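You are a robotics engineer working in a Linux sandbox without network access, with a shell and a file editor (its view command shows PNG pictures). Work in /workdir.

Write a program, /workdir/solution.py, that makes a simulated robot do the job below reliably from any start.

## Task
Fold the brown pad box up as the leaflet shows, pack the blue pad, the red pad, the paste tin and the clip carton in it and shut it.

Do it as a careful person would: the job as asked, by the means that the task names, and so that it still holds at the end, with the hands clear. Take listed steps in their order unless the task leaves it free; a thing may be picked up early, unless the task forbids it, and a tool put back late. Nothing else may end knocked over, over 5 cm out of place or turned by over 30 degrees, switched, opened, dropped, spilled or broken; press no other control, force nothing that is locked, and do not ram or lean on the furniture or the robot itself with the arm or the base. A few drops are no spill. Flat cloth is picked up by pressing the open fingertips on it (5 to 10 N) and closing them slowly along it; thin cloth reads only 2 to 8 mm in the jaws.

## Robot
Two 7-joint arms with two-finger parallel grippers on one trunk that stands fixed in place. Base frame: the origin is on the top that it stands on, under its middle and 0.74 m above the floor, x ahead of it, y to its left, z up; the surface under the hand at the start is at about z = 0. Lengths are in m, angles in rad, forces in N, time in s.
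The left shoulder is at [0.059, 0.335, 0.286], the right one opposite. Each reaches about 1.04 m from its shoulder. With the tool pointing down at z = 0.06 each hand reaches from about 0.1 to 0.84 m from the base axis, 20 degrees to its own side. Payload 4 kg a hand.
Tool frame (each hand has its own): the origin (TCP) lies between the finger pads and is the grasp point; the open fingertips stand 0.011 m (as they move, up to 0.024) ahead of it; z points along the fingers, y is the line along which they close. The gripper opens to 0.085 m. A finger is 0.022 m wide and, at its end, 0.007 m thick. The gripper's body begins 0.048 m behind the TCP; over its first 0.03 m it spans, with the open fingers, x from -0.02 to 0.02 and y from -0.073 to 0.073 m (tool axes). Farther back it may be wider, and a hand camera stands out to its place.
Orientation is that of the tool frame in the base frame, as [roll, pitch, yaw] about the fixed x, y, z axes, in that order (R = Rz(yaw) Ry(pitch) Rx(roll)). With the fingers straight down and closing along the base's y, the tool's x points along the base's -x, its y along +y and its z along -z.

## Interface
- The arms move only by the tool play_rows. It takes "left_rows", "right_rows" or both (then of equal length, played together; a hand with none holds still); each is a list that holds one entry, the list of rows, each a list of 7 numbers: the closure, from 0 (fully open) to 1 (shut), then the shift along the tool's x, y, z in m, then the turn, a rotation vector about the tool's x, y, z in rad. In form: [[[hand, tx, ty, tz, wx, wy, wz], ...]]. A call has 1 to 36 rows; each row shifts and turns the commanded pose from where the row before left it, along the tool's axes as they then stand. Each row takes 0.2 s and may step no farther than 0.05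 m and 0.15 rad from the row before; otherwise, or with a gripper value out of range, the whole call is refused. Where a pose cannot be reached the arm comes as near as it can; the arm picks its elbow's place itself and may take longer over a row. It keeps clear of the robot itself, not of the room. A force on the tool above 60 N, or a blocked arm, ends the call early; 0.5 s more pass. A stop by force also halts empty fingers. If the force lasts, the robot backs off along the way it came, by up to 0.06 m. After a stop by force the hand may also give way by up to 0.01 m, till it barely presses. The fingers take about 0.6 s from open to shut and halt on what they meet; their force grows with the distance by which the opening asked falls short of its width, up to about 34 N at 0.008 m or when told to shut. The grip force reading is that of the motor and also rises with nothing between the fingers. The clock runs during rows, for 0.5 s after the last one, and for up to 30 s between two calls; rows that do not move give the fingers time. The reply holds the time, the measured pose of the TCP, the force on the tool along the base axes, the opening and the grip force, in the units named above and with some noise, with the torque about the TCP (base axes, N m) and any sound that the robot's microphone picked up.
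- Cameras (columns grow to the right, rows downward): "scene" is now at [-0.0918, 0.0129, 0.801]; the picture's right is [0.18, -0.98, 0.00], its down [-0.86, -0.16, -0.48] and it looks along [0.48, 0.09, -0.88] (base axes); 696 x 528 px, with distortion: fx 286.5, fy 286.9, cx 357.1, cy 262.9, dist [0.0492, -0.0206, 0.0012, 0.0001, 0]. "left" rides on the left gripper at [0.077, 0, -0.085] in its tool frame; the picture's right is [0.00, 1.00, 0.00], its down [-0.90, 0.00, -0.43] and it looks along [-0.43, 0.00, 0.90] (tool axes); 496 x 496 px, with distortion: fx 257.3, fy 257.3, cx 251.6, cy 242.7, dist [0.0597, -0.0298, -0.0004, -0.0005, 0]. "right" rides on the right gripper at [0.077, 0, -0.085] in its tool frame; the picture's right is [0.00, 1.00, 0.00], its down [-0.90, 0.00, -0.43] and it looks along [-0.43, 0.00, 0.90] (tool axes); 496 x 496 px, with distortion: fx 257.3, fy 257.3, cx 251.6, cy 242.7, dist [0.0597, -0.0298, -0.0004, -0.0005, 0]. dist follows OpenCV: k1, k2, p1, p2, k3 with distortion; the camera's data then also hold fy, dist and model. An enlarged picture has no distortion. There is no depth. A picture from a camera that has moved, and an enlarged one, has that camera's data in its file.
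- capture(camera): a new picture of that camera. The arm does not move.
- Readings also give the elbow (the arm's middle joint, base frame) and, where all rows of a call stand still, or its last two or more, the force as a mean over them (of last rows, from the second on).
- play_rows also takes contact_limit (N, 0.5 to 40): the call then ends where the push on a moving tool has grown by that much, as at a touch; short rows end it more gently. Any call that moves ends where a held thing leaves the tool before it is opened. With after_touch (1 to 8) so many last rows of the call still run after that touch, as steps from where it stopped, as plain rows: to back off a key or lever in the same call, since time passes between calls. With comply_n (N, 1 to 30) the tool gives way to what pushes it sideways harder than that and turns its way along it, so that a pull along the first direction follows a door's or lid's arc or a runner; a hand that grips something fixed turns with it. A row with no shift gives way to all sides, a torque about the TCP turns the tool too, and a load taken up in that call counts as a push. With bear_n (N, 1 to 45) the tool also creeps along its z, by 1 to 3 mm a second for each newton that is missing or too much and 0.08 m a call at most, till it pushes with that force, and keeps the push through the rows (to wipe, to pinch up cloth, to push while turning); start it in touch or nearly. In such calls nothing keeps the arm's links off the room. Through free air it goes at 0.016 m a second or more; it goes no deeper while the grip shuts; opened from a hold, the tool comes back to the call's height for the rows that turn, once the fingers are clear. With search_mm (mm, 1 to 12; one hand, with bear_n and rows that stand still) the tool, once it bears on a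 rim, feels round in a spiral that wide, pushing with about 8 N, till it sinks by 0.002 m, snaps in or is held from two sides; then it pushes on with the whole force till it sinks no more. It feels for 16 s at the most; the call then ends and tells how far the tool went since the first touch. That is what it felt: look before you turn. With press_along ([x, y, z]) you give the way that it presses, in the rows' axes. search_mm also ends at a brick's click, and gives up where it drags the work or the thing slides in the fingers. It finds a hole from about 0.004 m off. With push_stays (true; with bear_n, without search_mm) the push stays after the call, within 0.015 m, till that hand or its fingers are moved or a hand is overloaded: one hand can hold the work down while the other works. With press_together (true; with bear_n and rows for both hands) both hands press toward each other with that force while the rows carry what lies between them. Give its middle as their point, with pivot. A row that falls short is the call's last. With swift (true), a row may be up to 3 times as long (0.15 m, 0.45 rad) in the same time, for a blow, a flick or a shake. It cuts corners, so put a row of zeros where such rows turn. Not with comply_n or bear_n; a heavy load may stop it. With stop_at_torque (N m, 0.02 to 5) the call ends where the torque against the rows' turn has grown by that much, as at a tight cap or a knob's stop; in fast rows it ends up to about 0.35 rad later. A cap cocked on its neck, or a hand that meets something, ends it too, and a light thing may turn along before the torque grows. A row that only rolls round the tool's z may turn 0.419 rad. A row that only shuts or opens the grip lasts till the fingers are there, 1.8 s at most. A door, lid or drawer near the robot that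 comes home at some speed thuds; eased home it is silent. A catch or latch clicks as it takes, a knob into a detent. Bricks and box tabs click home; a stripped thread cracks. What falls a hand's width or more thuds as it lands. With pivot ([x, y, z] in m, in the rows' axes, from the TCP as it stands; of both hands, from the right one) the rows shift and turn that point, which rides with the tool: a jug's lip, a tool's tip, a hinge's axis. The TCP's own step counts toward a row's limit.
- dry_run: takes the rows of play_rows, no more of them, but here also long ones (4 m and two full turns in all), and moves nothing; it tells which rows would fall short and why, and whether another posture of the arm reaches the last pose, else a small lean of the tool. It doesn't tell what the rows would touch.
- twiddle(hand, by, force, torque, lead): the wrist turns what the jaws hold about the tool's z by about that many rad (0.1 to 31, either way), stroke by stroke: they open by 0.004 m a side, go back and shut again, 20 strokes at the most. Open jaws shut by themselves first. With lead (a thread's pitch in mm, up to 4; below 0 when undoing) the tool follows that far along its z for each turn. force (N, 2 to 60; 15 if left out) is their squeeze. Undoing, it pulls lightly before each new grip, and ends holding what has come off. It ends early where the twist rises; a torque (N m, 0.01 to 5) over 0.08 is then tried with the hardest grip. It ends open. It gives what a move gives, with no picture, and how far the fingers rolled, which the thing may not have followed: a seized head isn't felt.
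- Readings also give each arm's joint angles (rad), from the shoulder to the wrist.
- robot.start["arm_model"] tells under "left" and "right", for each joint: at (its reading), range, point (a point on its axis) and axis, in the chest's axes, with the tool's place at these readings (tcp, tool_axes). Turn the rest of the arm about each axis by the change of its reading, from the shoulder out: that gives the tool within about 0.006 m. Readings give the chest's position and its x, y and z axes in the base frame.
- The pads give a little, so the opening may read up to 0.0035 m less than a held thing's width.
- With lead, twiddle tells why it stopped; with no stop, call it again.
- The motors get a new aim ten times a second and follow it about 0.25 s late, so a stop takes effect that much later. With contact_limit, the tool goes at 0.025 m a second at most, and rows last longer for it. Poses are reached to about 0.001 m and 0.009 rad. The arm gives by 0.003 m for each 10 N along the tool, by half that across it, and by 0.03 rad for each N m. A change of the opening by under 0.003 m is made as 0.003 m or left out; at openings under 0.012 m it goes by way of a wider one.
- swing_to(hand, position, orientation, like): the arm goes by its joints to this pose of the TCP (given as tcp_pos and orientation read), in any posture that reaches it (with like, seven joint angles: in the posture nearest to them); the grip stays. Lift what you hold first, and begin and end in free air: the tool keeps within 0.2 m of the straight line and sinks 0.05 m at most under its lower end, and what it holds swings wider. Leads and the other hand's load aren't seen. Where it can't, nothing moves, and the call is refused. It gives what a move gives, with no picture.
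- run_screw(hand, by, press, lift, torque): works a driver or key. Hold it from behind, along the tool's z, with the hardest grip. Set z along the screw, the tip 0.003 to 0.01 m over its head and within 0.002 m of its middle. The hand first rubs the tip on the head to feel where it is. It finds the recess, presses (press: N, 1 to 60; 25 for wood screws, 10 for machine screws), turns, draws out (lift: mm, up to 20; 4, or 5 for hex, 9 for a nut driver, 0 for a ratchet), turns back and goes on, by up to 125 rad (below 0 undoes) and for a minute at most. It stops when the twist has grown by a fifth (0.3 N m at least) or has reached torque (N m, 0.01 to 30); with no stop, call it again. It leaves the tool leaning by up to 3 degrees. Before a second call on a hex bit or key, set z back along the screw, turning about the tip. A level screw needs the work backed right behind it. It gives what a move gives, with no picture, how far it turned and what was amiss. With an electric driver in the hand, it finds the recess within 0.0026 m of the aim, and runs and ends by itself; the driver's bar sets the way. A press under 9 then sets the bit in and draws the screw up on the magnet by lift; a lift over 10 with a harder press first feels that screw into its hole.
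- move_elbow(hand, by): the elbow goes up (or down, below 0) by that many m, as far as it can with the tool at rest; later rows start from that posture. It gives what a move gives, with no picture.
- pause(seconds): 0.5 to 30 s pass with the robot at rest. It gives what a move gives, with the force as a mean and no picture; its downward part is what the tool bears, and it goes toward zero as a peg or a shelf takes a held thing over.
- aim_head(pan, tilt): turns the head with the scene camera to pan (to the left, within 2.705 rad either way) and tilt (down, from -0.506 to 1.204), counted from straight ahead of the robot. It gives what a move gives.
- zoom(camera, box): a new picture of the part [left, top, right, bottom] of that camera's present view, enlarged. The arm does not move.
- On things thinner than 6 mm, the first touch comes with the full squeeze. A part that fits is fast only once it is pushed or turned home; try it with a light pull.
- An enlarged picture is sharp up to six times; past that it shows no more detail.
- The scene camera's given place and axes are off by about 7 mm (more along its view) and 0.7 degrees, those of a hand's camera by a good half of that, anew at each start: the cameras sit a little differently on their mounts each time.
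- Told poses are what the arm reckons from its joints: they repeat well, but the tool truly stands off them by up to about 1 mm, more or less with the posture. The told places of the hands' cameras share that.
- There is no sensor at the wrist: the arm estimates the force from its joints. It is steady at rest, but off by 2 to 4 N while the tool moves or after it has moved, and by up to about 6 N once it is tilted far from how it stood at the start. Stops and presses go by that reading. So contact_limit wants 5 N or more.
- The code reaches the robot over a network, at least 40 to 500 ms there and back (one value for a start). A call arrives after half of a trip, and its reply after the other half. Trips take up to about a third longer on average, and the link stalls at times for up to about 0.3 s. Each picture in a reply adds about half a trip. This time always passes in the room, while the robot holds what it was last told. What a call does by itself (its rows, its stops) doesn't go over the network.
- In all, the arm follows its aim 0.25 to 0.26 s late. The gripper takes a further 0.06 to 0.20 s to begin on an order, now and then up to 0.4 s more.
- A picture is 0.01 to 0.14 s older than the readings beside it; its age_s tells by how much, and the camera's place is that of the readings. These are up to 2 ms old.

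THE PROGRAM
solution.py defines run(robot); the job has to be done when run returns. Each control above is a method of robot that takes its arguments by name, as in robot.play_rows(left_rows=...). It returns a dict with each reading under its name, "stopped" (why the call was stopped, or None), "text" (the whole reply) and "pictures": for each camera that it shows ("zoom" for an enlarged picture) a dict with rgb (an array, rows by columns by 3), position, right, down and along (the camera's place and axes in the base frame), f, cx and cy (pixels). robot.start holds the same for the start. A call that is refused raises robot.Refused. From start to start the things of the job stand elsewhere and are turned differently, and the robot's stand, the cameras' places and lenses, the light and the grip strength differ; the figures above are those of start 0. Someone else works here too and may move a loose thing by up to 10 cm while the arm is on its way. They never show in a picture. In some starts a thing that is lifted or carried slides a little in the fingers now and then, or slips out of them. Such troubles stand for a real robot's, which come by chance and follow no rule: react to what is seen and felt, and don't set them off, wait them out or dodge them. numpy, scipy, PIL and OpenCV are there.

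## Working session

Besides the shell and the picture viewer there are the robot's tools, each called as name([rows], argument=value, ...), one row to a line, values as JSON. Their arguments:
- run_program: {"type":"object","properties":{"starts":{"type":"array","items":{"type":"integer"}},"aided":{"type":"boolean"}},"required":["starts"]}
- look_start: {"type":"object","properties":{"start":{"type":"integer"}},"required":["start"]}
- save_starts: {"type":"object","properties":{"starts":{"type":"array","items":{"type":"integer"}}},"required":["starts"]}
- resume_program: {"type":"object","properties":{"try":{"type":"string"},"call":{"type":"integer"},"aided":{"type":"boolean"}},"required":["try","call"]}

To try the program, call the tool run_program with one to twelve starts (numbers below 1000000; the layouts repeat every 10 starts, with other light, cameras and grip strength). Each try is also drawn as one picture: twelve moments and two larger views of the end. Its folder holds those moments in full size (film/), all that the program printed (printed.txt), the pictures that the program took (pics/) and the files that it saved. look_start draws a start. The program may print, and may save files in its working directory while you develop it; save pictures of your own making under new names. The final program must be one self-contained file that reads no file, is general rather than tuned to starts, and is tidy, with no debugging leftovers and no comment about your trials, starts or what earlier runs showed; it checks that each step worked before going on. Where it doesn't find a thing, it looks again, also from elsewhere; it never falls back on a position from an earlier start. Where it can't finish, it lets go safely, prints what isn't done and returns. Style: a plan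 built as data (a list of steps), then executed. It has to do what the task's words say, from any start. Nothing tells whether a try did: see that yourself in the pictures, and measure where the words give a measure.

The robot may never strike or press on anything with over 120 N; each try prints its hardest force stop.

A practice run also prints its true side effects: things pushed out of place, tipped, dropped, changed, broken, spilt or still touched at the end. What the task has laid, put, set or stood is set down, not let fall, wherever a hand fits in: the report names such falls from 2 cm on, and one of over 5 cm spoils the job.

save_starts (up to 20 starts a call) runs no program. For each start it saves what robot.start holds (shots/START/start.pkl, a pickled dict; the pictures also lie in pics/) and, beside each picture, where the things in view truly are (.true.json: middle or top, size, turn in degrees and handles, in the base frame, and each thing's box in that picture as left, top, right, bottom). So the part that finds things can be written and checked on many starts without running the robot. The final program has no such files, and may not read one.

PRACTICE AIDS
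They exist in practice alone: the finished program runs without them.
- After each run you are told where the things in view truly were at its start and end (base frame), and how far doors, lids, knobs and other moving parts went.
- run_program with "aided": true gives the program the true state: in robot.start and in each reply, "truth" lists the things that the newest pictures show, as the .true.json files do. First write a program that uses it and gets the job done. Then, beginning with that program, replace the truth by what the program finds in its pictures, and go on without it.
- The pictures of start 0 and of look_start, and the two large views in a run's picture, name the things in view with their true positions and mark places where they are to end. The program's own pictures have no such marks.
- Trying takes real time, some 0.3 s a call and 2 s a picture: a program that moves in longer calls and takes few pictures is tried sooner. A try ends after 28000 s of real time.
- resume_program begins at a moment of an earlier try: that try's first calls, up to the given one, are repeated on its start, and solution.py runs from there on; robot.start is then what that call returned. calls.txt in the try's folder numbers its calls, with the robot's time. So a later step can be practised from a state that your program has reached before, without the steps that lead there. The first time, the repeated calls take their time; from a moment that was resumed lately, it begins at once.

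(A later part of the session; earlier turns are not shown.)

View /tmp/a.png

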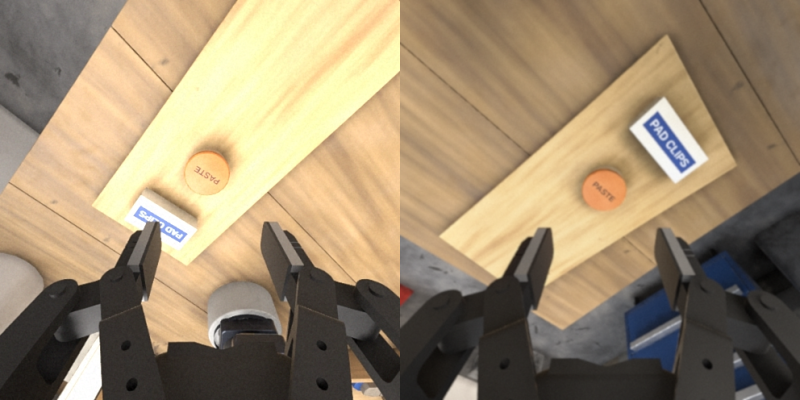

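```bash
cd /workdir; ls; wc -l src/*; cat src/a_geom.py
```

```text
__pycache__
dev
pics
runs
shots
solution.py
src
src_old
start0
   193 src/a_geom.py
   265 src/b_arm.py
   265 src/c_rig.py
   460 src/c_sight.py
   818 src/d_strokes.py
   449 src/e_job.py
    14 src/f_run.py
     1 src/final.sh
     4 src/m1.py
    12 src/m2.py
     7 src/m3.py
    18 src/m4.py
    16 src/m5.py
    43 src/m6.py
     1 src/mk.sh
     9 src/mr.py
   112 src/x_dev.py
  2687 total
"""Fold a die-cut mailer box, pack it and shut it with two arms."""
import itertools
import re
from collections import namedtuple

import cv2
import numpy as np
from scipy import fft, ndimage
from scipy.optimize import least_squares
from scipy.spatial import ConvexHull
from scipy.spatial.transform import Rotation

# ---------------------------------------------------------------- geometry

AHEAD, LEFT, UP = np.eye(3)
HANDS = ("left", "right")
OTHER = {"left": "right", "right": "left"}
rad = np.deg2rad
norm = np.linalg.norm


class Failed(Exception):
    """A step could not be done."""


class Stuck(Failed):
    """One try at a step went wrong."""


def unit(v):
    v = np.asarray(v, float)
    return v / np.maximum(norm(v, axis=-1, keepdims=True), 1e-12)


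def turn(axis, angle):
    return Rotation.from_rotvec(unit(axis) * angle).as_matrix()


def about(axis, angles):
    """Rotations about one axis by many angles."""
    k = np.cross(np.eye(3), axis)
    angles = angles[..., None, None]
    return np.eye(3) + np.sin(angles) * k + (1 - np.cos(angles)) * (k @ k)


def wrap(angle):
    return (angle + np.pi) % (2 * np.pi) - np.pi


def tool_axes(z, x):
    """Orientation with the fingers along z and the camera's side toward x."""
    z = unit(z)
    x = unit(x - z * (x @ z))
    return np.column_stack([x, np.cross(z, x), z])


def leaning(toward, degrees, camera):
    """Fingers down, the wrist tipped toward a level direction."""
    upright = tool_axes(-UP, camera)
    return turn(np.cross(UP, toward), rad(degrees)) @ upright


def level(angle):
    return np.array([np.cos(angle), np.sin(angle), 0.0])


def to_segment(points, a, b):
    along = np.clip((points - a) @ (b - a) / ((b - a) @ (b - a)), 0, 1)
    return norm(points - a - along[..., None] * (b - a), axis=-1)


def gap(centres, radii, others, other_radii):
    """Smallest gap between each set of spheres (..., n, 3) and some other spheres (m, 3)."""
    if not len(others) or not len(centres):
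        return np.full(centres.shape[:-2], 1.0)
    a, b = centres.reshape(-1, 3).astype(np.float32), others.astype(np.float32)
    square = (a * a).sum(1)[:, None] + (b * b).sum(1) - 2 * a @ b.T
    nearest = (np.sqrt(np.maximum(square, 0)) - np.float32(other_radii)).min(1)
    return (nearest.reshape(centres.shape[:-1]) - radii).min(-1)


def outside_by(hull, points):
    """How far points lie outside a level convex outline; below zero inside it."""
    return (points[..., :2] @ hull.equations[:, :2].T + hull.equations[:, 2]).max(-1)


def fill(outline, step):
    """Points along a convex outline and on a grid inside it."""
    outline = np.asarray(outline, float)
    points = [np.linspace(a, b, int(norm(b - a) / step) + 1, endpoint=False)
              for a, b in zip(outline, np.roll(outline, -1, 0))]
    low, high = outline.min(0), outline.max(0)
    axes = [np.linspace(a, b, int((b - a) / step) + 2)[1:-1] for a, b in zip(low, high)]
    points.append(np.array(list(itertools.product(*axes))).reshape(-1, 2))
    return np.vstack(points)


# ---------------------------------------------------------------- the box
# Flat coordinates of the blank: v toward the front wall, u to the left, from the middle of the base.

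CARD = 0.003
Panel = namedtuple("Panel", "parent hinge out outline")


def strip(v0, u0, v1, u1):
    return [(v0, -u0), (v1, -u1), (v1, u1), (v0, u0)]


def blank_panels():
    panels = {
        "base": Panel(None, (0, 0), (1, 0), strip(-0.064, 0.119, 0.064, 0.119)),
        "front": Panel("base", (0.064, 0), (1, 0), strip(0.064, 0.12, 0.1075, 0.12)),
        "rim": Panel("front", (0.1075, 0), (1, 0), strip(0.1075, 0.116, 0.1137, 0.116)),
        "inner": Panel("rim", (0.1137, 0), (1, 0), strip(0.1137, 0.116, 0.1545, 0.113)),
        "back": Panel("base", (-0.064, 0), (-1, 0), strip(-0.064, 0.119, -0.107, 0.119)),
        "lid": Panel("back", (-0.107, 0), (-1, 0), strip(-0.107, 0.1145, -0.2245, 0.1145)),
        "tuck": Panel("lid", (-0.2245, 0), (-1, 0), strip(-0.2245, 0.109, -0.259, 0.098)),
    }
    for name, s in (("left", 1), ("right", -1)):
        def mirrored(*corners):
            return [(v, s * u) for v, u in corners]
        side = name + " side"
        panels[side] = Panel("base", (0, s * 0.119), (0, s), mirrored(
            (-0.061, 0.119), (0.061, 0.119), (0.061, 0.161), (-0.061, 0.161)))
        panels[name + " front ear"] = Panel(side, (0.061, s * 0.119), (1, 0), mirrored(
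            (0.061, 0.122), (0.116, 0.122), (0.116, 0.15), (0.096, 0.1595), (0.061, 0.1595)))
        panels[name + " back ear"] = Panel(side, (-0.061, s * 0.119), (-1, 0), mirrored(
            (-0.061, 0.122), (-0.1105, 0.122), (-0.1105, 0.15), (-0.09, 0.1595), (-0.061, 0.1595)))
        panels[name + " wing"] = Panel("lid", (-0.1775, s * 0.1145), (0, s), mirrored(
            (-0.112, 0.1145), (-0.217, 0.1145), (-0.2035, 0.149), (-0.151, 0.149), (-0.135, 0.141), (-0.121, 0.1285)))
    return panels


PANELS = blank_panels()
PANEL_POINTS = {name: fill(panel.outline, 0.02) for name, panel in PANELS.items()}


def apart(a, b):
    """How far two places of the box differ, as the way that its corners would have to go."""
    return norm(a[..., :2] - b[..., :2], axis=-1) + 0.2 * np.abs(wrap(a[..., 2] - b[..., 2]))


def scattered(points, places):
    """Points of the box, for many places of it."""
    return points @ np.swapaxes(about(UP, places[..., 2]), -1, -2) + places[..., None, :] * [1, 1, 0]


class Box:
    """Where the box lies (x, y, heading of its front) and how far each crease is folded, in degrees."""

    def __init__(self, place, folds=None):
        self.place = np.array(place, float)
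        self.folds = dict(dict.fromkeys(PANELS, 0.0), **(folds or {}))

    def moved(self, place):
        return Box(place, self.folds)

    def folded(self, folds):
        return Box(self.place, dict(self.folds, **folds))

    def frame(self, name="base"):
        """Rotation and shift that take a panel's flat coordinates to the robot's base frame."""
        panel = PANELS[name]
        if panel.parent is None:
            return turn(UP, self.place[2]), np.array([self.place[0], self.place[1], 0.0])
        rotation, shift = self.frame(panel.parent)
        hinge = np.array([*panel.hinge, CARD / 2])
        fold = turn(np.cross([*panel.out, 0], UP), rad(self.folds[name]))
        return rotation @ fold, shift + rotation @ (hinge - fold @ hinge)

    def at(self, v, u, z=0.0, name="base"):
        rotation, shift = self.frame(name)
        return rotation @ np.array([v, u, z]) + shift

    def way(self, v, u, z=0.0, name="base"):
        return self.frame(name)[0] @ np.array([v, u, z], float)

    def local(self, point):
        rotation, shift = self.frame()
        return (point - shift) @ rotation

    def spread(self, name, flat, z=CARD / 2):
        rotation, shift = self.frame(name)
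        return np.column_stack([flat, np.full(len(flat), z)]) @ rotation.T + shift

    def points(self, without=()):
        return np.vstack([self.spread(name, flat) for name, flat in PANEL_POINTS.items() if name not in without])

    def standing(self, without=()):
        points = self.points(without)
        return points[points[:, 2] > 0.008]
```

```bash
cd /workdir; cat src/c_sight.py
```

```text
# ---------------------------------------------------------------- pictures

def sample(image, uv):
    """The image's values at many points; zero outside it."""
    uv = np.asarray(uv, np.float32)
    rows = uv.reshape(-1, uv.shape[-2], 2)
    return cv2.remap(image, rows, None, cv2.INTER_LINEAR).reshape(uv.shape[:-1] + image.shape[2:])


def blur(image, sigma):
    return cv2.GaussianBlur(image.astype(np.float32), (0, 0), sigma)


def ramp(values, none, full):
    return np.clip((values - none) / (full - none), 0, 1)


CARD_TINT = np.array([0.17, 0.27])


class View:
    """One picture with its camera. The mount is the camera's error, as a turn and a shift in its own axes."""

    def __init__(self, picture, camera, mount, cast):
        self.picture, self.camera, self.mount, self.cast = picture, camera, mount, cast
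        self.told_axes = Rotation.from_matrix(np.column_stack([picture[k] for k in ("right", "down", "along")])).as_matrix()
        self.told_at = np.array(picture["position"], float)
        self.focal = np.array([picture["f"], picture.get("fy", picture["f"])])
        self.centre = np.array([picture["cx"], picture["cy"]])
        self.lens = picture["dist"] if picture.get("dist") is not None else np.zeros(5)
        self.light = np.log(blur(picture["rgb"], 0.9) + 6)
        soft = np.log(blur(picture["rgb"], 1.3) + 6)
        self.tint = soft[..., :2] - soft[..., 1:] - np.float32(cast)  # red over green, green over blue
        red, yellow = self.tint[..., 0], self.tint[..., 1]
        self.brown = (red + yellow > 0.2) & (red > 0.04) & (red < 0.45) & (yellow > 0.08)
        if camera in HANDS:
            rows, columns = np.indices(red.shape) / len(red)
            self.brown &= rows < 0.625 + 0.7 * np.maximum(np.abs(columns - 0.5) - 0.14, 0)  # below that is the gripper
        blue = ramp(red + yellow, -0.12, -0.35)
        self.colours = {"blue": blue, "red": ramp(red - yellow, 0.2, 0.4) * ramp(red, 0.25, 0.4),
                        "orange": ramp(red - yellow / 2, 0.1, 0.16) * ramp(red - yellow, 0.32, 0.18),
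                        "plain": ramp(red + yellow, 0.32, 0.2) * (1 - blue)}
        grey = self.light.mean(-1)
        slope = np.dstack([cv2.Sobel(grey, cv2.CV_32F, *d, scale=0.125) for d in ((1, 0), (0, 1))])
        usable = cv2.erode(self.brown.astype(np.uint8), np.ones((5, 5), np.uint8), borderValue=0)
        self.slope = np.dstack([slope, usable.astype(np.float32)])

    def pose(self, mount=None):
        mount = self.mount if mount is None else mount
        return self.told_at + self.told_axes @ mount[3:], self.told_axes @ Rotation.from_rotvec(mount[:3]).as_matrix()

    def project(self, points, mount=None):
        at, axes = self.pose(mount)
        local = (points - at) @ axes
        x, y = np.moveaxis(local[..., :2] / np.maximum(local[..., 2:], 1e-3), -1, 0)
        k1, k2, p1, p2, k3 = self.lens
        r = np.minimum(x * x + y * y, 2.6)
        swell = 1 + r * (k1 + r * (k2 + r * k3))
        bent = [x * swell + 2 * p1 * x * y + p2 * (r + 2 * x * x), y * swell + p1 * (r + 2 * y * y) + 2 * p2 * x * y]
        return np.clip(np.stack(bent, -1) * self.focal + self.centre, -5000, 5000)

    def shows(self, points):
        uv = self.project(points)
        return ((uv > 1) & (uv < np.array(self.light.shape[1::-1]) - 2)).all(-1)

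    def behind(self, points, centres, radii):
        """Which points these spheres hide."""
        eye = self.pose()[0]
        away = norm(centres - eye, axis=1)
        return (unit(points - eye) @ unit(centres - eye).T > np.sqrt(np.maximum(1 - (radii / away) ** 2, 0))).any(-1)

    def edge(self, uv, normals):
        """How clearly an edge runs square to each normal, from 0 to 1, and whether the spot can be judged."""
        found = sample(self.slope, uv)
        across = (found[..., :2] * normals).sum(-1) ** 2
        power = np.maximum(across - 3 * ((found[..., :2] ** 2).sum(-1) - across), 0)
        usable = found[..., 2] > 0.99
        return usable * power / (power + 0.02 ** 2), usable


# ---------------------------------------------------------------- finding the box by its edges

def panel_edges(name):
    """Points along a panel's cut edges and its own crease, on both faces: (point, direction, outward normal, on the crease)."""
    panel = PANELS[name]
    corners = np.array(panel.outline, float)
    lines = [(a, b, corners.mean(0)) for a, b in zip(corners, np.roll(corners, -1, 0))]
    if name == "base":
        lines += [(np.array([v, s * 0.047]), np.array([v, s * 0.0835]), np.array([2 * v - 0.057, s * 0.065]))
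                  for v in (0.055, 0.0595) for s in (1, -1)]
    rows = []
    for a, b, inside in lines:
        along = unit(b - a)
        out = np.array([along[1], -along[0]])
        out *= np.sign((a - inside) @ out)
        creases = [other for other, p in PANELS.items() if name in (other, p.parent) and p.parent
                   and abs(along @ p.out) < 0.01 and abs((a - p.hinge) @ p.out) < 0.001]
        if creases and creases != [name]:
            continue
        count = max(1, int(norm(b - a) / 0.009))
        for f, z in itertools.product((np.arange(count) + 0.5) / count, (0, CARD)):
            point = a + (b - a) * f
            if name == "inner" and point[0] > 0.154 and 0.047 < abs(point[1]) < 0.0835:
                point = point + [0.003, 0]
            rows.append((*point, z, *along, 0, *out, 0, len(creases)))
    return np.array(rows)


EDGES = {name: panel_edges(name) for name in PANELS}


def lineage(name):
    """A panel and those that carry it."""
    return [name] + lineage(PANELS[name].parent) if name else []


HULLS = {name: ConvexHull(panel.outline) for name, panel in PANELS.items()}
CARRIES = {name: np.array([name in lineage(other) for other in PANELS]) for name in PANELS}


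def visible_edges(box, eye, names=PANELS):
    """Points on the edges of these panels that the box does not hide from the eye, their directions and their panels."""
    frames = {name: box.frame(name) for name in PANELS}
    points, directions, owners = [], [], []
    for name in names:
        rows, (rotation, shift), fold = EDGES[name], frames[name], rad(box.folds[name])
        sight = (eye - shift) @ rotation - rows[:, :3]
        face, edge = sight[:, 2] * (rows[:, 2] - CARD / 2) > 0, (sight * rows[:, 6:9]).sum(1)
        parent = (sight[:, 2] * np.cos(fold) - edge * np.sin(fold)) * (rows[:, 2] - CARD / 2) > 0
        crease = np.where((rows[:, 2] > 0) == (fold > 0), face & parent, face | parent) & (abs(fold) > 0.5)
        rows = rows[np.where(rows[:, 9], crease, face | (edge > 0))]
        mitre = rows[:, 6:9] * rows[:, 9:] * (CARD / 2 - rows[:, 2:3]) * np.tan(fold / 2)
        points.append((rows[:, :3] + mitre) @ rotation.T + shift)
        directions.append(rows[:, 3:6] @ rotation.T)
        owners += [list(PANELS).index(name)] * len(rows)
    points, directions = np.vstack(points), np.vstack(directions)
    seen = np.ones(len(points), bool)
    for name, (rotation, shift) in frames.items():
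        local, far = (points - shift) @ rotation, (eye - shift) @ rotation
        height, top = local[:, 2] - CARD / 2, far[2] - CARD / 2
        crossing = local[:, :2] + (far[:2] - local[:, :2]) * (height / (height - top))[:, None]
        seen &= ~((height * np.sign(top) < -0.0021) & (outside_by(HULLS[name], crossing) < 0))
    return points[seen], directions[seen], np.array(owners, int)[seen]


def traced(view, points, directions, offsets):
    """For edge points: their pixels, the step in the picture per metre across the edge, and what is seen that far across."""
    uv = view.project(points)
    normals = unit(view.project(points + 0.001 * directions) - uv)[:, ::-1] * [1, -1]
    across = normals * view.focal[0] / norm(points - view.pose()[0], axis=1, keepdims=True)
    return uv, across, *view.edge(uv[:, None] + across[:, None] * np.array(offsets)[:, None], normals[:, None])


def agreement(box, views, names=PANELS, play=0.0007):
    """How much of these panels' edges the pictures show: the sum of their clarity, and how many were judged."""
    total = np.zeros(2)
    for view in views:
        points, directions, _ = visible_edges(box, view.pose()[0], names)
        if len(points):
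            *_, clarity, usable = traced(view, points, directions, (-play, 0, play))
            total += (clarity.max(1) * usable[:, 1]).sum(), usable[:, 1].sum()
    return total


def evidence(box, views, names=PANELS, play=0.0007):
    """Edges that are seen, less those that should be and are not."""
    return agreement(box, views, names, play) @ [2, -1]


OFFSETS = np.arange(-28, 29) * 0.0005
MOUNT_PLAY = [0.01, 0.01, 0.01, 0.005, 0.005, 0.01]


def align(box, views, firm=(), spreads=(0.004, 0.002, 0.001), cameras=()):
    """The box moved and bent till its edges lie on those in the pictures; the cameras' mounts may be fitted too."""
    bent = [name for name in PANELS if abs(box.folds[name]) > 8 and name not in firm]
    slack = np.array([0.02, 0.02, 0.1] + [0.03] * len(bent) + MOUNT_PLAY * len(cameras))
    mounts = {view.camera: view.mount for view in views}
    before = np.concatenate([np.zeros(3 + len(bent))] + [mounts[camera] for camera in cameras])
    for spread in spreads:
        profiles, slopes = [], []
        for view in views:
            points, directions, owners = visible_edges(box, view.pose()[0])
            uv, across, clarity, usable = traced(view, points, directions, OFFSETS)
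            moves = [AHEAD, LEFT, np.cross(UP, points - box.at(0, 0))]
            moves += [np.cross(np.cross(box.way(*PANELS[name].out, 0, name), box.way(0, 0, 1, name)),
                               points - box.at(*PANELS[name].hinge, CARD / 2, name)) * CARRIES[name][owners, None] for name in bent]
            moved = [view.project(points + 1e-4 * move) for move in moves]
            moved += [view.project(points, view.mount + 1e-4 * step) if camera == view.camera else uv
                      for camera in cameras for step in np.eye(6)]
            kept = usable[:, np.abs(OFFSETS) <= 2 * spread].all(1)
            profiles.append(clarity[kept])
            slopes.append((((np.array(moved) - uv) * across).sum(-1) / ((across ** 2).sum(-1) + 1) / 1e-4).T[kept])
        profiles, slopes = np.vstack(profiles), np.vstack(slopes)
        change = np.zeros(len(slack))
        for _ in range(25):
            weights = profiles * np.exp(-0.5 * ((OFFSETS - (slopes @ change)[:, None]) / spread) ** 2) * 0.0002 / spread ** 3
            change = np.linalg.solve(slopes.T @ (slopes * weights.sum(1)[:, None]) + np.diag(slack ** -2.0),
                                     slopes.T @ (weights @ OFFSETS) - before / slack ** 2)
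        before = before + change
        box = box.moved(box.place + change[:3]).folded({name: box.folds[name] + np.rad2deg(step) for name, step in zip(bent, change[3:])})
        for camera, step in zip(cameras, change[3 + len(bent):].reshape(-1, 6)):
            mounts[camera] += step
    return box


def unfolded(box, views, names):
    """The box with each of these creases in turn set to the angle that the pictures bear out best."""
    carried = [other for other in PANELS if set(names) & set(lineage(other))]
    for name in names * min(len(names), 2):
        angles = box.folds[name] + np.arange(-120, 121, 4)
        trials = [box.folded({name: angle}) for angle in angles if -45 * ("ear" in name) - 8 < angle < 112]
        box = max(trials, key=lambda trial: evidence(trial, views, carried, 0.0014) - 0.08 * abs(trial.folds[name] - box.folds[name]))
    return box


def search(box, views, middle, radius, headings):
    """The box at the likeliest places within a radius of the middle, the best first."""
    step, half = 0.004, 70
    count = int(radius / step) + half
    ticks = np.arange(-count, count + 1) * step
    ground = np.stack(np.meshgrid(middle[0] + ticks, middle[1] + ticks, [CARD], indexing="ij"), -1)[:, :, 0]
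    field, cover = 0, 0
    for view in views:
        uv = view.project(ground)
        fine = view.focal[0] * step / view.pose()[0][2]
        grey = sample(blur(view.light.mean(-1), 0.4 * fine), uv)
        usable = cv2.erode(np.uint8(sample(view.slope[..., 2].copy(), uv) > 0.99), np.ones((3, 3), np.uint8))
        slope = cv2.Sobel(grey, cv2.CV_32F, 0, 1, scale=0.125) + 1j * cv2.Sobel(grey, cv2.CV_32F, 1, 0, scale=0.125)
        field, cover = field + usable * slope ** 2 / (np.abs(slope) ** 2 + 0.025 ** 2), cover + usable
    field = field / np.maximum(cover, 1)
    spectrum = fft.fft2(ndimage.gaussian_filter(field, 0.7), [fft.next_fast_len(len(ticks))] * 2)
    eye, found = views[0].pose()[0], []
    for heading in headings:
        trial = box.moved([*middle[:2], heading])
        points, directions, _ = visible_edges(trial, eye)
        ends = [(eye + (p - eye) * ((eye[2] - CARD) / (eye[2] - p[:, 2]))[:, None])[:, :2] for p in (points, points + 0.001 * directions)]
        along = unit(ends[1] - ends[0]) @ [1, 1j]
        pattern = np.zeros(spectrum.shape, complex)
        np.add.at(pattern, tuple(np.rint((ends[0] - middle[:2]) / step).astype(int).T), -along ** 2)
        scores = fft.ifft2(spectrum * fft.fft2(pattern).conj()).real[half:len(ticks) - half, half:len(ticks) - half]
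        i, j = np.unravel_index(scores.argmax(), scores.shape)
        found.append((scores[i, j], trial.moved([*ground[i + half, j + half, :2], heading])))
    return [trial for _, trial in sorted(found, key=lambda pair: -pair[0])]


def clearness(box, views):
    """The share of the box's edges that the pictures bear out; low too where little of it is in view."""
    seen, judged = agreement(box, views)
    return seen / (judged + 30)


def track(box, views, firm):
    """The box where the pictures show it, at its last place or some way off."""
    fits = [align(box, views, firm)]
    if clearness(fits[0], views) < 0.74:
        overhead = [view for view in views if view.camera == "scene"] or views
        trials = search(box, overhead, box.place, 0.13, box.place[2] + rad(np.arange(-45, 46, 3)))
        fits += [align(trial, views, firm) for trial in trials[:3]]
    return max(fits, key=lambda fit: evidence(fit, views))


def discover(box, views, firm):
    """The box at the likeliest place on the whole bench."""
    fits = [(align(trial, [view], firm), view) for view in views
            for trial in search(box, [view], np.zeros(3), 0.55, rad(np.arange(0, 360, 3)))[:4]]
    return max(fits, key=lambda pair: evidence(pair[0], pair[1:]))[0]


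def reconcile(box, views):
    """The box, with the cameras' mounts set so that the places agree where each picture alone shows it."""
    mounts, marks = {view.camera: view.mount for view in views}, []
    for view in views:
        if view.shows(box.points()).mean() > 0.25:
            fit = track(box, [view], ())
            points = fit.points()[view.shows(fit.points())][::12]
            if clearness(fit, [view]) > 0.5:
                marks.append((view, fit.local(points), view.project(points)))

    def misfit(guess):
        trials = dict(zip(mounts, guess[3:].reshape(-1, 6)))
        pixels = [(view.project(scattered(points, box.place + guess[:3]), trials[view.camera]) - uv).ravel() * 150 / view.focal[0]
                  for view, points, uv in marks]
        return np.concatenate([*pixels, guess[:3], guess[3:] / np.tile(MOUNT_PLAY, len(mounts))])

    guess = least_squares(misfit, np.zeros(3 + 6 * len(mounts)), x_scale=0.01, loss="soft_l1").x
    for mount, fitted in zip(mounts.values(), guess[3:].reshape(-1, 6)):
        mount[:] = fitted
    return box.moved(box.place + guess[:3])


# ---------------------------------------------------------------- finding the things by their colours

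Thing = namedtuple("Thing", "at heading")  # the middle of its underside, and the direction of its length


def symmetric(*corners):
    """The convex outline that has these corners and their mirror images."""
    return ConvexHull([(a * x, b * y) for x, y in corners for a in (1, -1) for b in (1, -1)])


def patch(outline, z, inside, round_about):
    """Points in and just round a level outline at a height, with their weights."""
    points = np.array(list(itertools.product(np.arange(-19.5, 20) * 0.003, np.arange(-9.5, 10) * 0.003)))
    points += np.random.default_rng(0).uniform(-0.001, 0.001, points.shape)
    outside = outside_by(outline, points)
    rows = np.column_stack([points, np.full(len(points), z), np.where(outside < 0, inside, round_about * (outside < 0.005))])
    return rows[rows[:, 3] != 0]


PLATE, LINING = symmetric((0.049, 0.007), (0.036, 0.02), (0.017, 0.0225)), symmetric((0.0365, 0), (0.034, 0.013), (0.015, 0.018))
DISC = symmetric(*[0.022 * level(a)[:2] for a in np.linspace(0, np.pi / 2, 6)])
CARTON, LABEL = symmetric((0.035, 0.018)), symmetric((0.03, 0.008))


def pad_looks(colour):
    """A pad is a coloured plate with a plain lining on it; it may also lie face down."""
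    return [[(colour, np.vstack([patch(PLATE, 0.005, 1, -1), patch(LINING, 0.018, -1, 0)]) * [1, 1, 1, 1 / 150]),
             ("plain", patch(LINING, 0.018, 1 / 250, -0.5 / 250))], [(colour, patch(PLATE, 0.018, 1 / 450, -1 / 450))]]


OUTLINES = {"blue pad": PLATE, "red pad": PLATE, "paste tin": DISC, "clip carton": CARTON}
LOOKS = {  # for each way that a thing may lie: (colour, weighted points), all of which have to fit
    "blue pad": pad_looks("blue"), "red pad": pad_looks("red"),
    "paste tin": [[("orange", patch(DISC, 0.022, 1 / 165, -1 / 165))]],
    "clip carton": [[("blue", patch(LABEL, 0.022, 1 / 85, -1 / 85)),
                     ("plain", np.vstack([patch(CARTON, 0.022, 1 / 170, -0.5 / 170), patch(LABEL, 0.022, -1 / 170, 0)]))]],
}

CLOSE_UP = 0.45  # the likeness to ask for where a thing is partly hidden or its height is in doubt


def likeness(look, view, places, thinning=1):
    """How well a thing fits the picture at each (x, y, height, heading), up to about 1."""
    parts = []
    for colour, rows in look:
        points = rows[::thinning, :3] @ np.swapaxes(about(UP, places[:, 3]), 1, 2) + places[:, None, :3]
        parts.append(np.clip(sample(view.colours[colour], view.project(points)) @ rows[::thinning, 3] * thinning, 0, None))
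    return np.prod(parts, 0) ** (1 / len(parts))


def best_fit(look, view, place, step, count, angles, thinning=1):
    """(likeness, place) for the best of a grid of places round one."""
    ticks = np.arange(-count, count + 1) * step
    trials = place + np.array(list(itertools.product(ticks, ticks, [0], angles)))
    scores = likeness(look, view, trials, thinning)
    return scores.max(), trials[scores.argmax()]


def recognise(name, views, middle, radius):
    """(likeness, thing) for the fits within a radius of the middle and at its height, the best first."""
    ticks = np.arange(-radius - 0.05, radius + 0.05, 0.005)
    ground = np.stack(np.meshgrid(middle[0] + ticks, middle[1] + ticks, [middle[2] + 0.015], indexing="ij"), -1)[:, :, 0]
    found = []
    for view in views:
        dense = blur(sample(view.colours[LOOKS[name][0][0][0]], view.project(ground)), 4)
        peaks = (dense == ndimage.maximum_filter(dense, 7)) & (dense > 0.02)
        for seed, look in itertools.product(ground[peaks][np.argsort(np.abs(dense[peaks] - 0.25))[:6]], LOOKS[name]):
            score, place = best_fit(look, view, np.array([*seed[:2], middle[2], 0]), 0.0065, 6, np.arange(9) * np.pi / 9, 5)
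            for step in (0.003, 0.0015, 0.0006) if score > 0.2 else ():
                score, place = best_fit(look, view, place, step, 2, np.arange(-2, 3) * step * 35)
            if norm(place[:2] - middle[:2]) < radius:
                found.append((score, Thing(place[:3], place[3])))
    return sorted(found, key=lambda pair: -pair[0])


def board_under(things):
    """The cells of the board on which the things lie in a row."""
    spots = np.array([thing.at[:2] for thing in things])
    axes = np.linalg.svd(spots - spots.mean(0))[2]
    return (np.abs((GROUND[..., :2] - spots.mean(0)) @ axes.T) < [0.17, 0.075]).all(-1)


# ---------------------------------------------------------------- finding the bench

def opened(mask, cells):
    return cv2.morphologyEx(np.uint8(mask), cv2.MORPH_OPEN, cv2.getStructuringElement(cv2.MORPH_ELLIPSE, (cells, cells))) > 0


def survey(views, body, board):
    """The bench from pictures all round: its wood, and what stands on it. The robot's body is a set of spheres."""
    votes, count = np.zeros(GROUND.shape[:2] + (2,)), np.zeros(GROUND.shape[:2])
    for view in views:
        uv = view.project(GROUND)
        seen = view.shows(GROUND) & ~view.behind(GROUND, *body)
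        tint, light = sample(blur(view.tint, 1.5), uv), sample(view.light, uv).mean(-1)
        near = seen & (sample(np.uint8(view.brown), uv) > 0) & (norm(GROUND, axis=-1) < 0.45)
        red, yellow = np.moveaxis(tint - np.median(tint[near], 0), -1, 0)
        coloured = red + yellow > -0.16
        wood = coloured & (np.abs(red - 0.7 * yellow) < 0.06)
        floor = ~coloured & (light < np.median(light[near]) - 0.45)
        votes[seen] += np.dstack([wood, floor])[seen]
        count += seen
    nearest = tuple(ndimage.distance_transform_edt(count == 0, return_distances=False, return_indices=True))
    wood, floor = np.moveaxis(votes[nearest] > 0.5 * count[nearest][..., None], -1, 0)
    labels, _ = ndimage.label(opened(wood | board, 5))
    wood = labels == np.bincount(labels[labels > 0]).argmax()
    wood = ~opened(~wood, 4)
    within = outside_by(ConvexHull(GROUND[wood][:, :2]), GROUND) < 0
    things = opened(within & ~wood & ~opened(floor, 5), 5)
    return Bench(wood, ndimage.binary_dilation(things, iterations=2, mask=~wood), board)


CAMERAS = (*HANDS, "scene")


class Eyes:
    """The three cameras, with what is known of their errors."""

    def __init__(self, rig):
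        self.rig, self.scene = rig, None
        self.mounts = {camera: np.zeros(6) for camera in CAMERAS}
        self.casts = {camera: np.zeros(2) for camera in CAMERAS}

    def read(self, picture, camera):
        return View(picture, camera, self.mounts[camera], self.casts[camera])

    def view(self, camera):
        return self.read(self.rig.call("capture", camera=camera)["pictures"][camera], camera)

    def aim(self, pan, tilt):
        self.rig.call("aim_head", pan=float(np.clip(pan, -2.7, 2.7)), tilt=float(min(tilt, 1.2)))
        self.scene = self.view("scene")
        return self.scene

    def face(self, point):
        away = point - MAST[-1][0]
        return self.aim(np.arctan2(away[1], away[0]), np.arctan2(-away[2], norm(away[:2])))

    def panorama(self, offset=0.0):
        return [self.aim(pan + offset, 1.2) for pan in (2.2, 1.2, -2.4, -1.6, -0.8, 0.2)]

    def closeup(self, points):
        """An enlarged picture of the part of the scene that holds these points."""
        if not self.scene.shows(points).all():
            self.face(points.mean(0))
        uv = self.scene.project(points)
        middle, half = (uv.min(0) + uv.max(0)) / 2, np.ptp(uv, axis=0).max() / 2 + 16
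        box = np.clip([middle - half, middle + half], 0, self.scene.light.shape[1::-1]).astype(int)
        return self.read(self.rig.call("zoom", camera="scene", box=box.ravel().tolist())["pictures"]["zoom"], "scene")

    def look(self, points, cameras):
        return [self.closeup(points) if camera == "scene" else self.view(camera) for camera in cameras]

    def learn(self, box, views):
        """Fit the cameras' mounts and colour casts to pictures of the box; gives the box, or None if they do not agree."""
        before = {view.camera: view.mount.copy() for view in views}
        box = align(reconcile(box, views), views, (), (0.004, 0.003, 0.002, 0.001, 0.001), list(before))
        shares = [seen / judged for seen, judged in (agreement(box, [view]) for view in views) if judged > 60]
        print('  learn', np.round(shares, 2), '%.2f' % clearness(box, views))  #D
        if min(shares, default=0) < 0.4:
            for camera, mount in before.items():
                self.mounts[camera][:] = mount
            return None
        for camera in before:
            spots = [(view, view.project(box.points())) for view in views if view.camera == camera]
            tints = np.vstack([sample(view.tint, uv)[sample(np.uint8(view.brown), uv) > 0] + view.cast for view, uv in spots])
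            if len(tints) > 50:
                self.casts[camera] = np.median(tints, 0) - CARD_TINT
        return box
```

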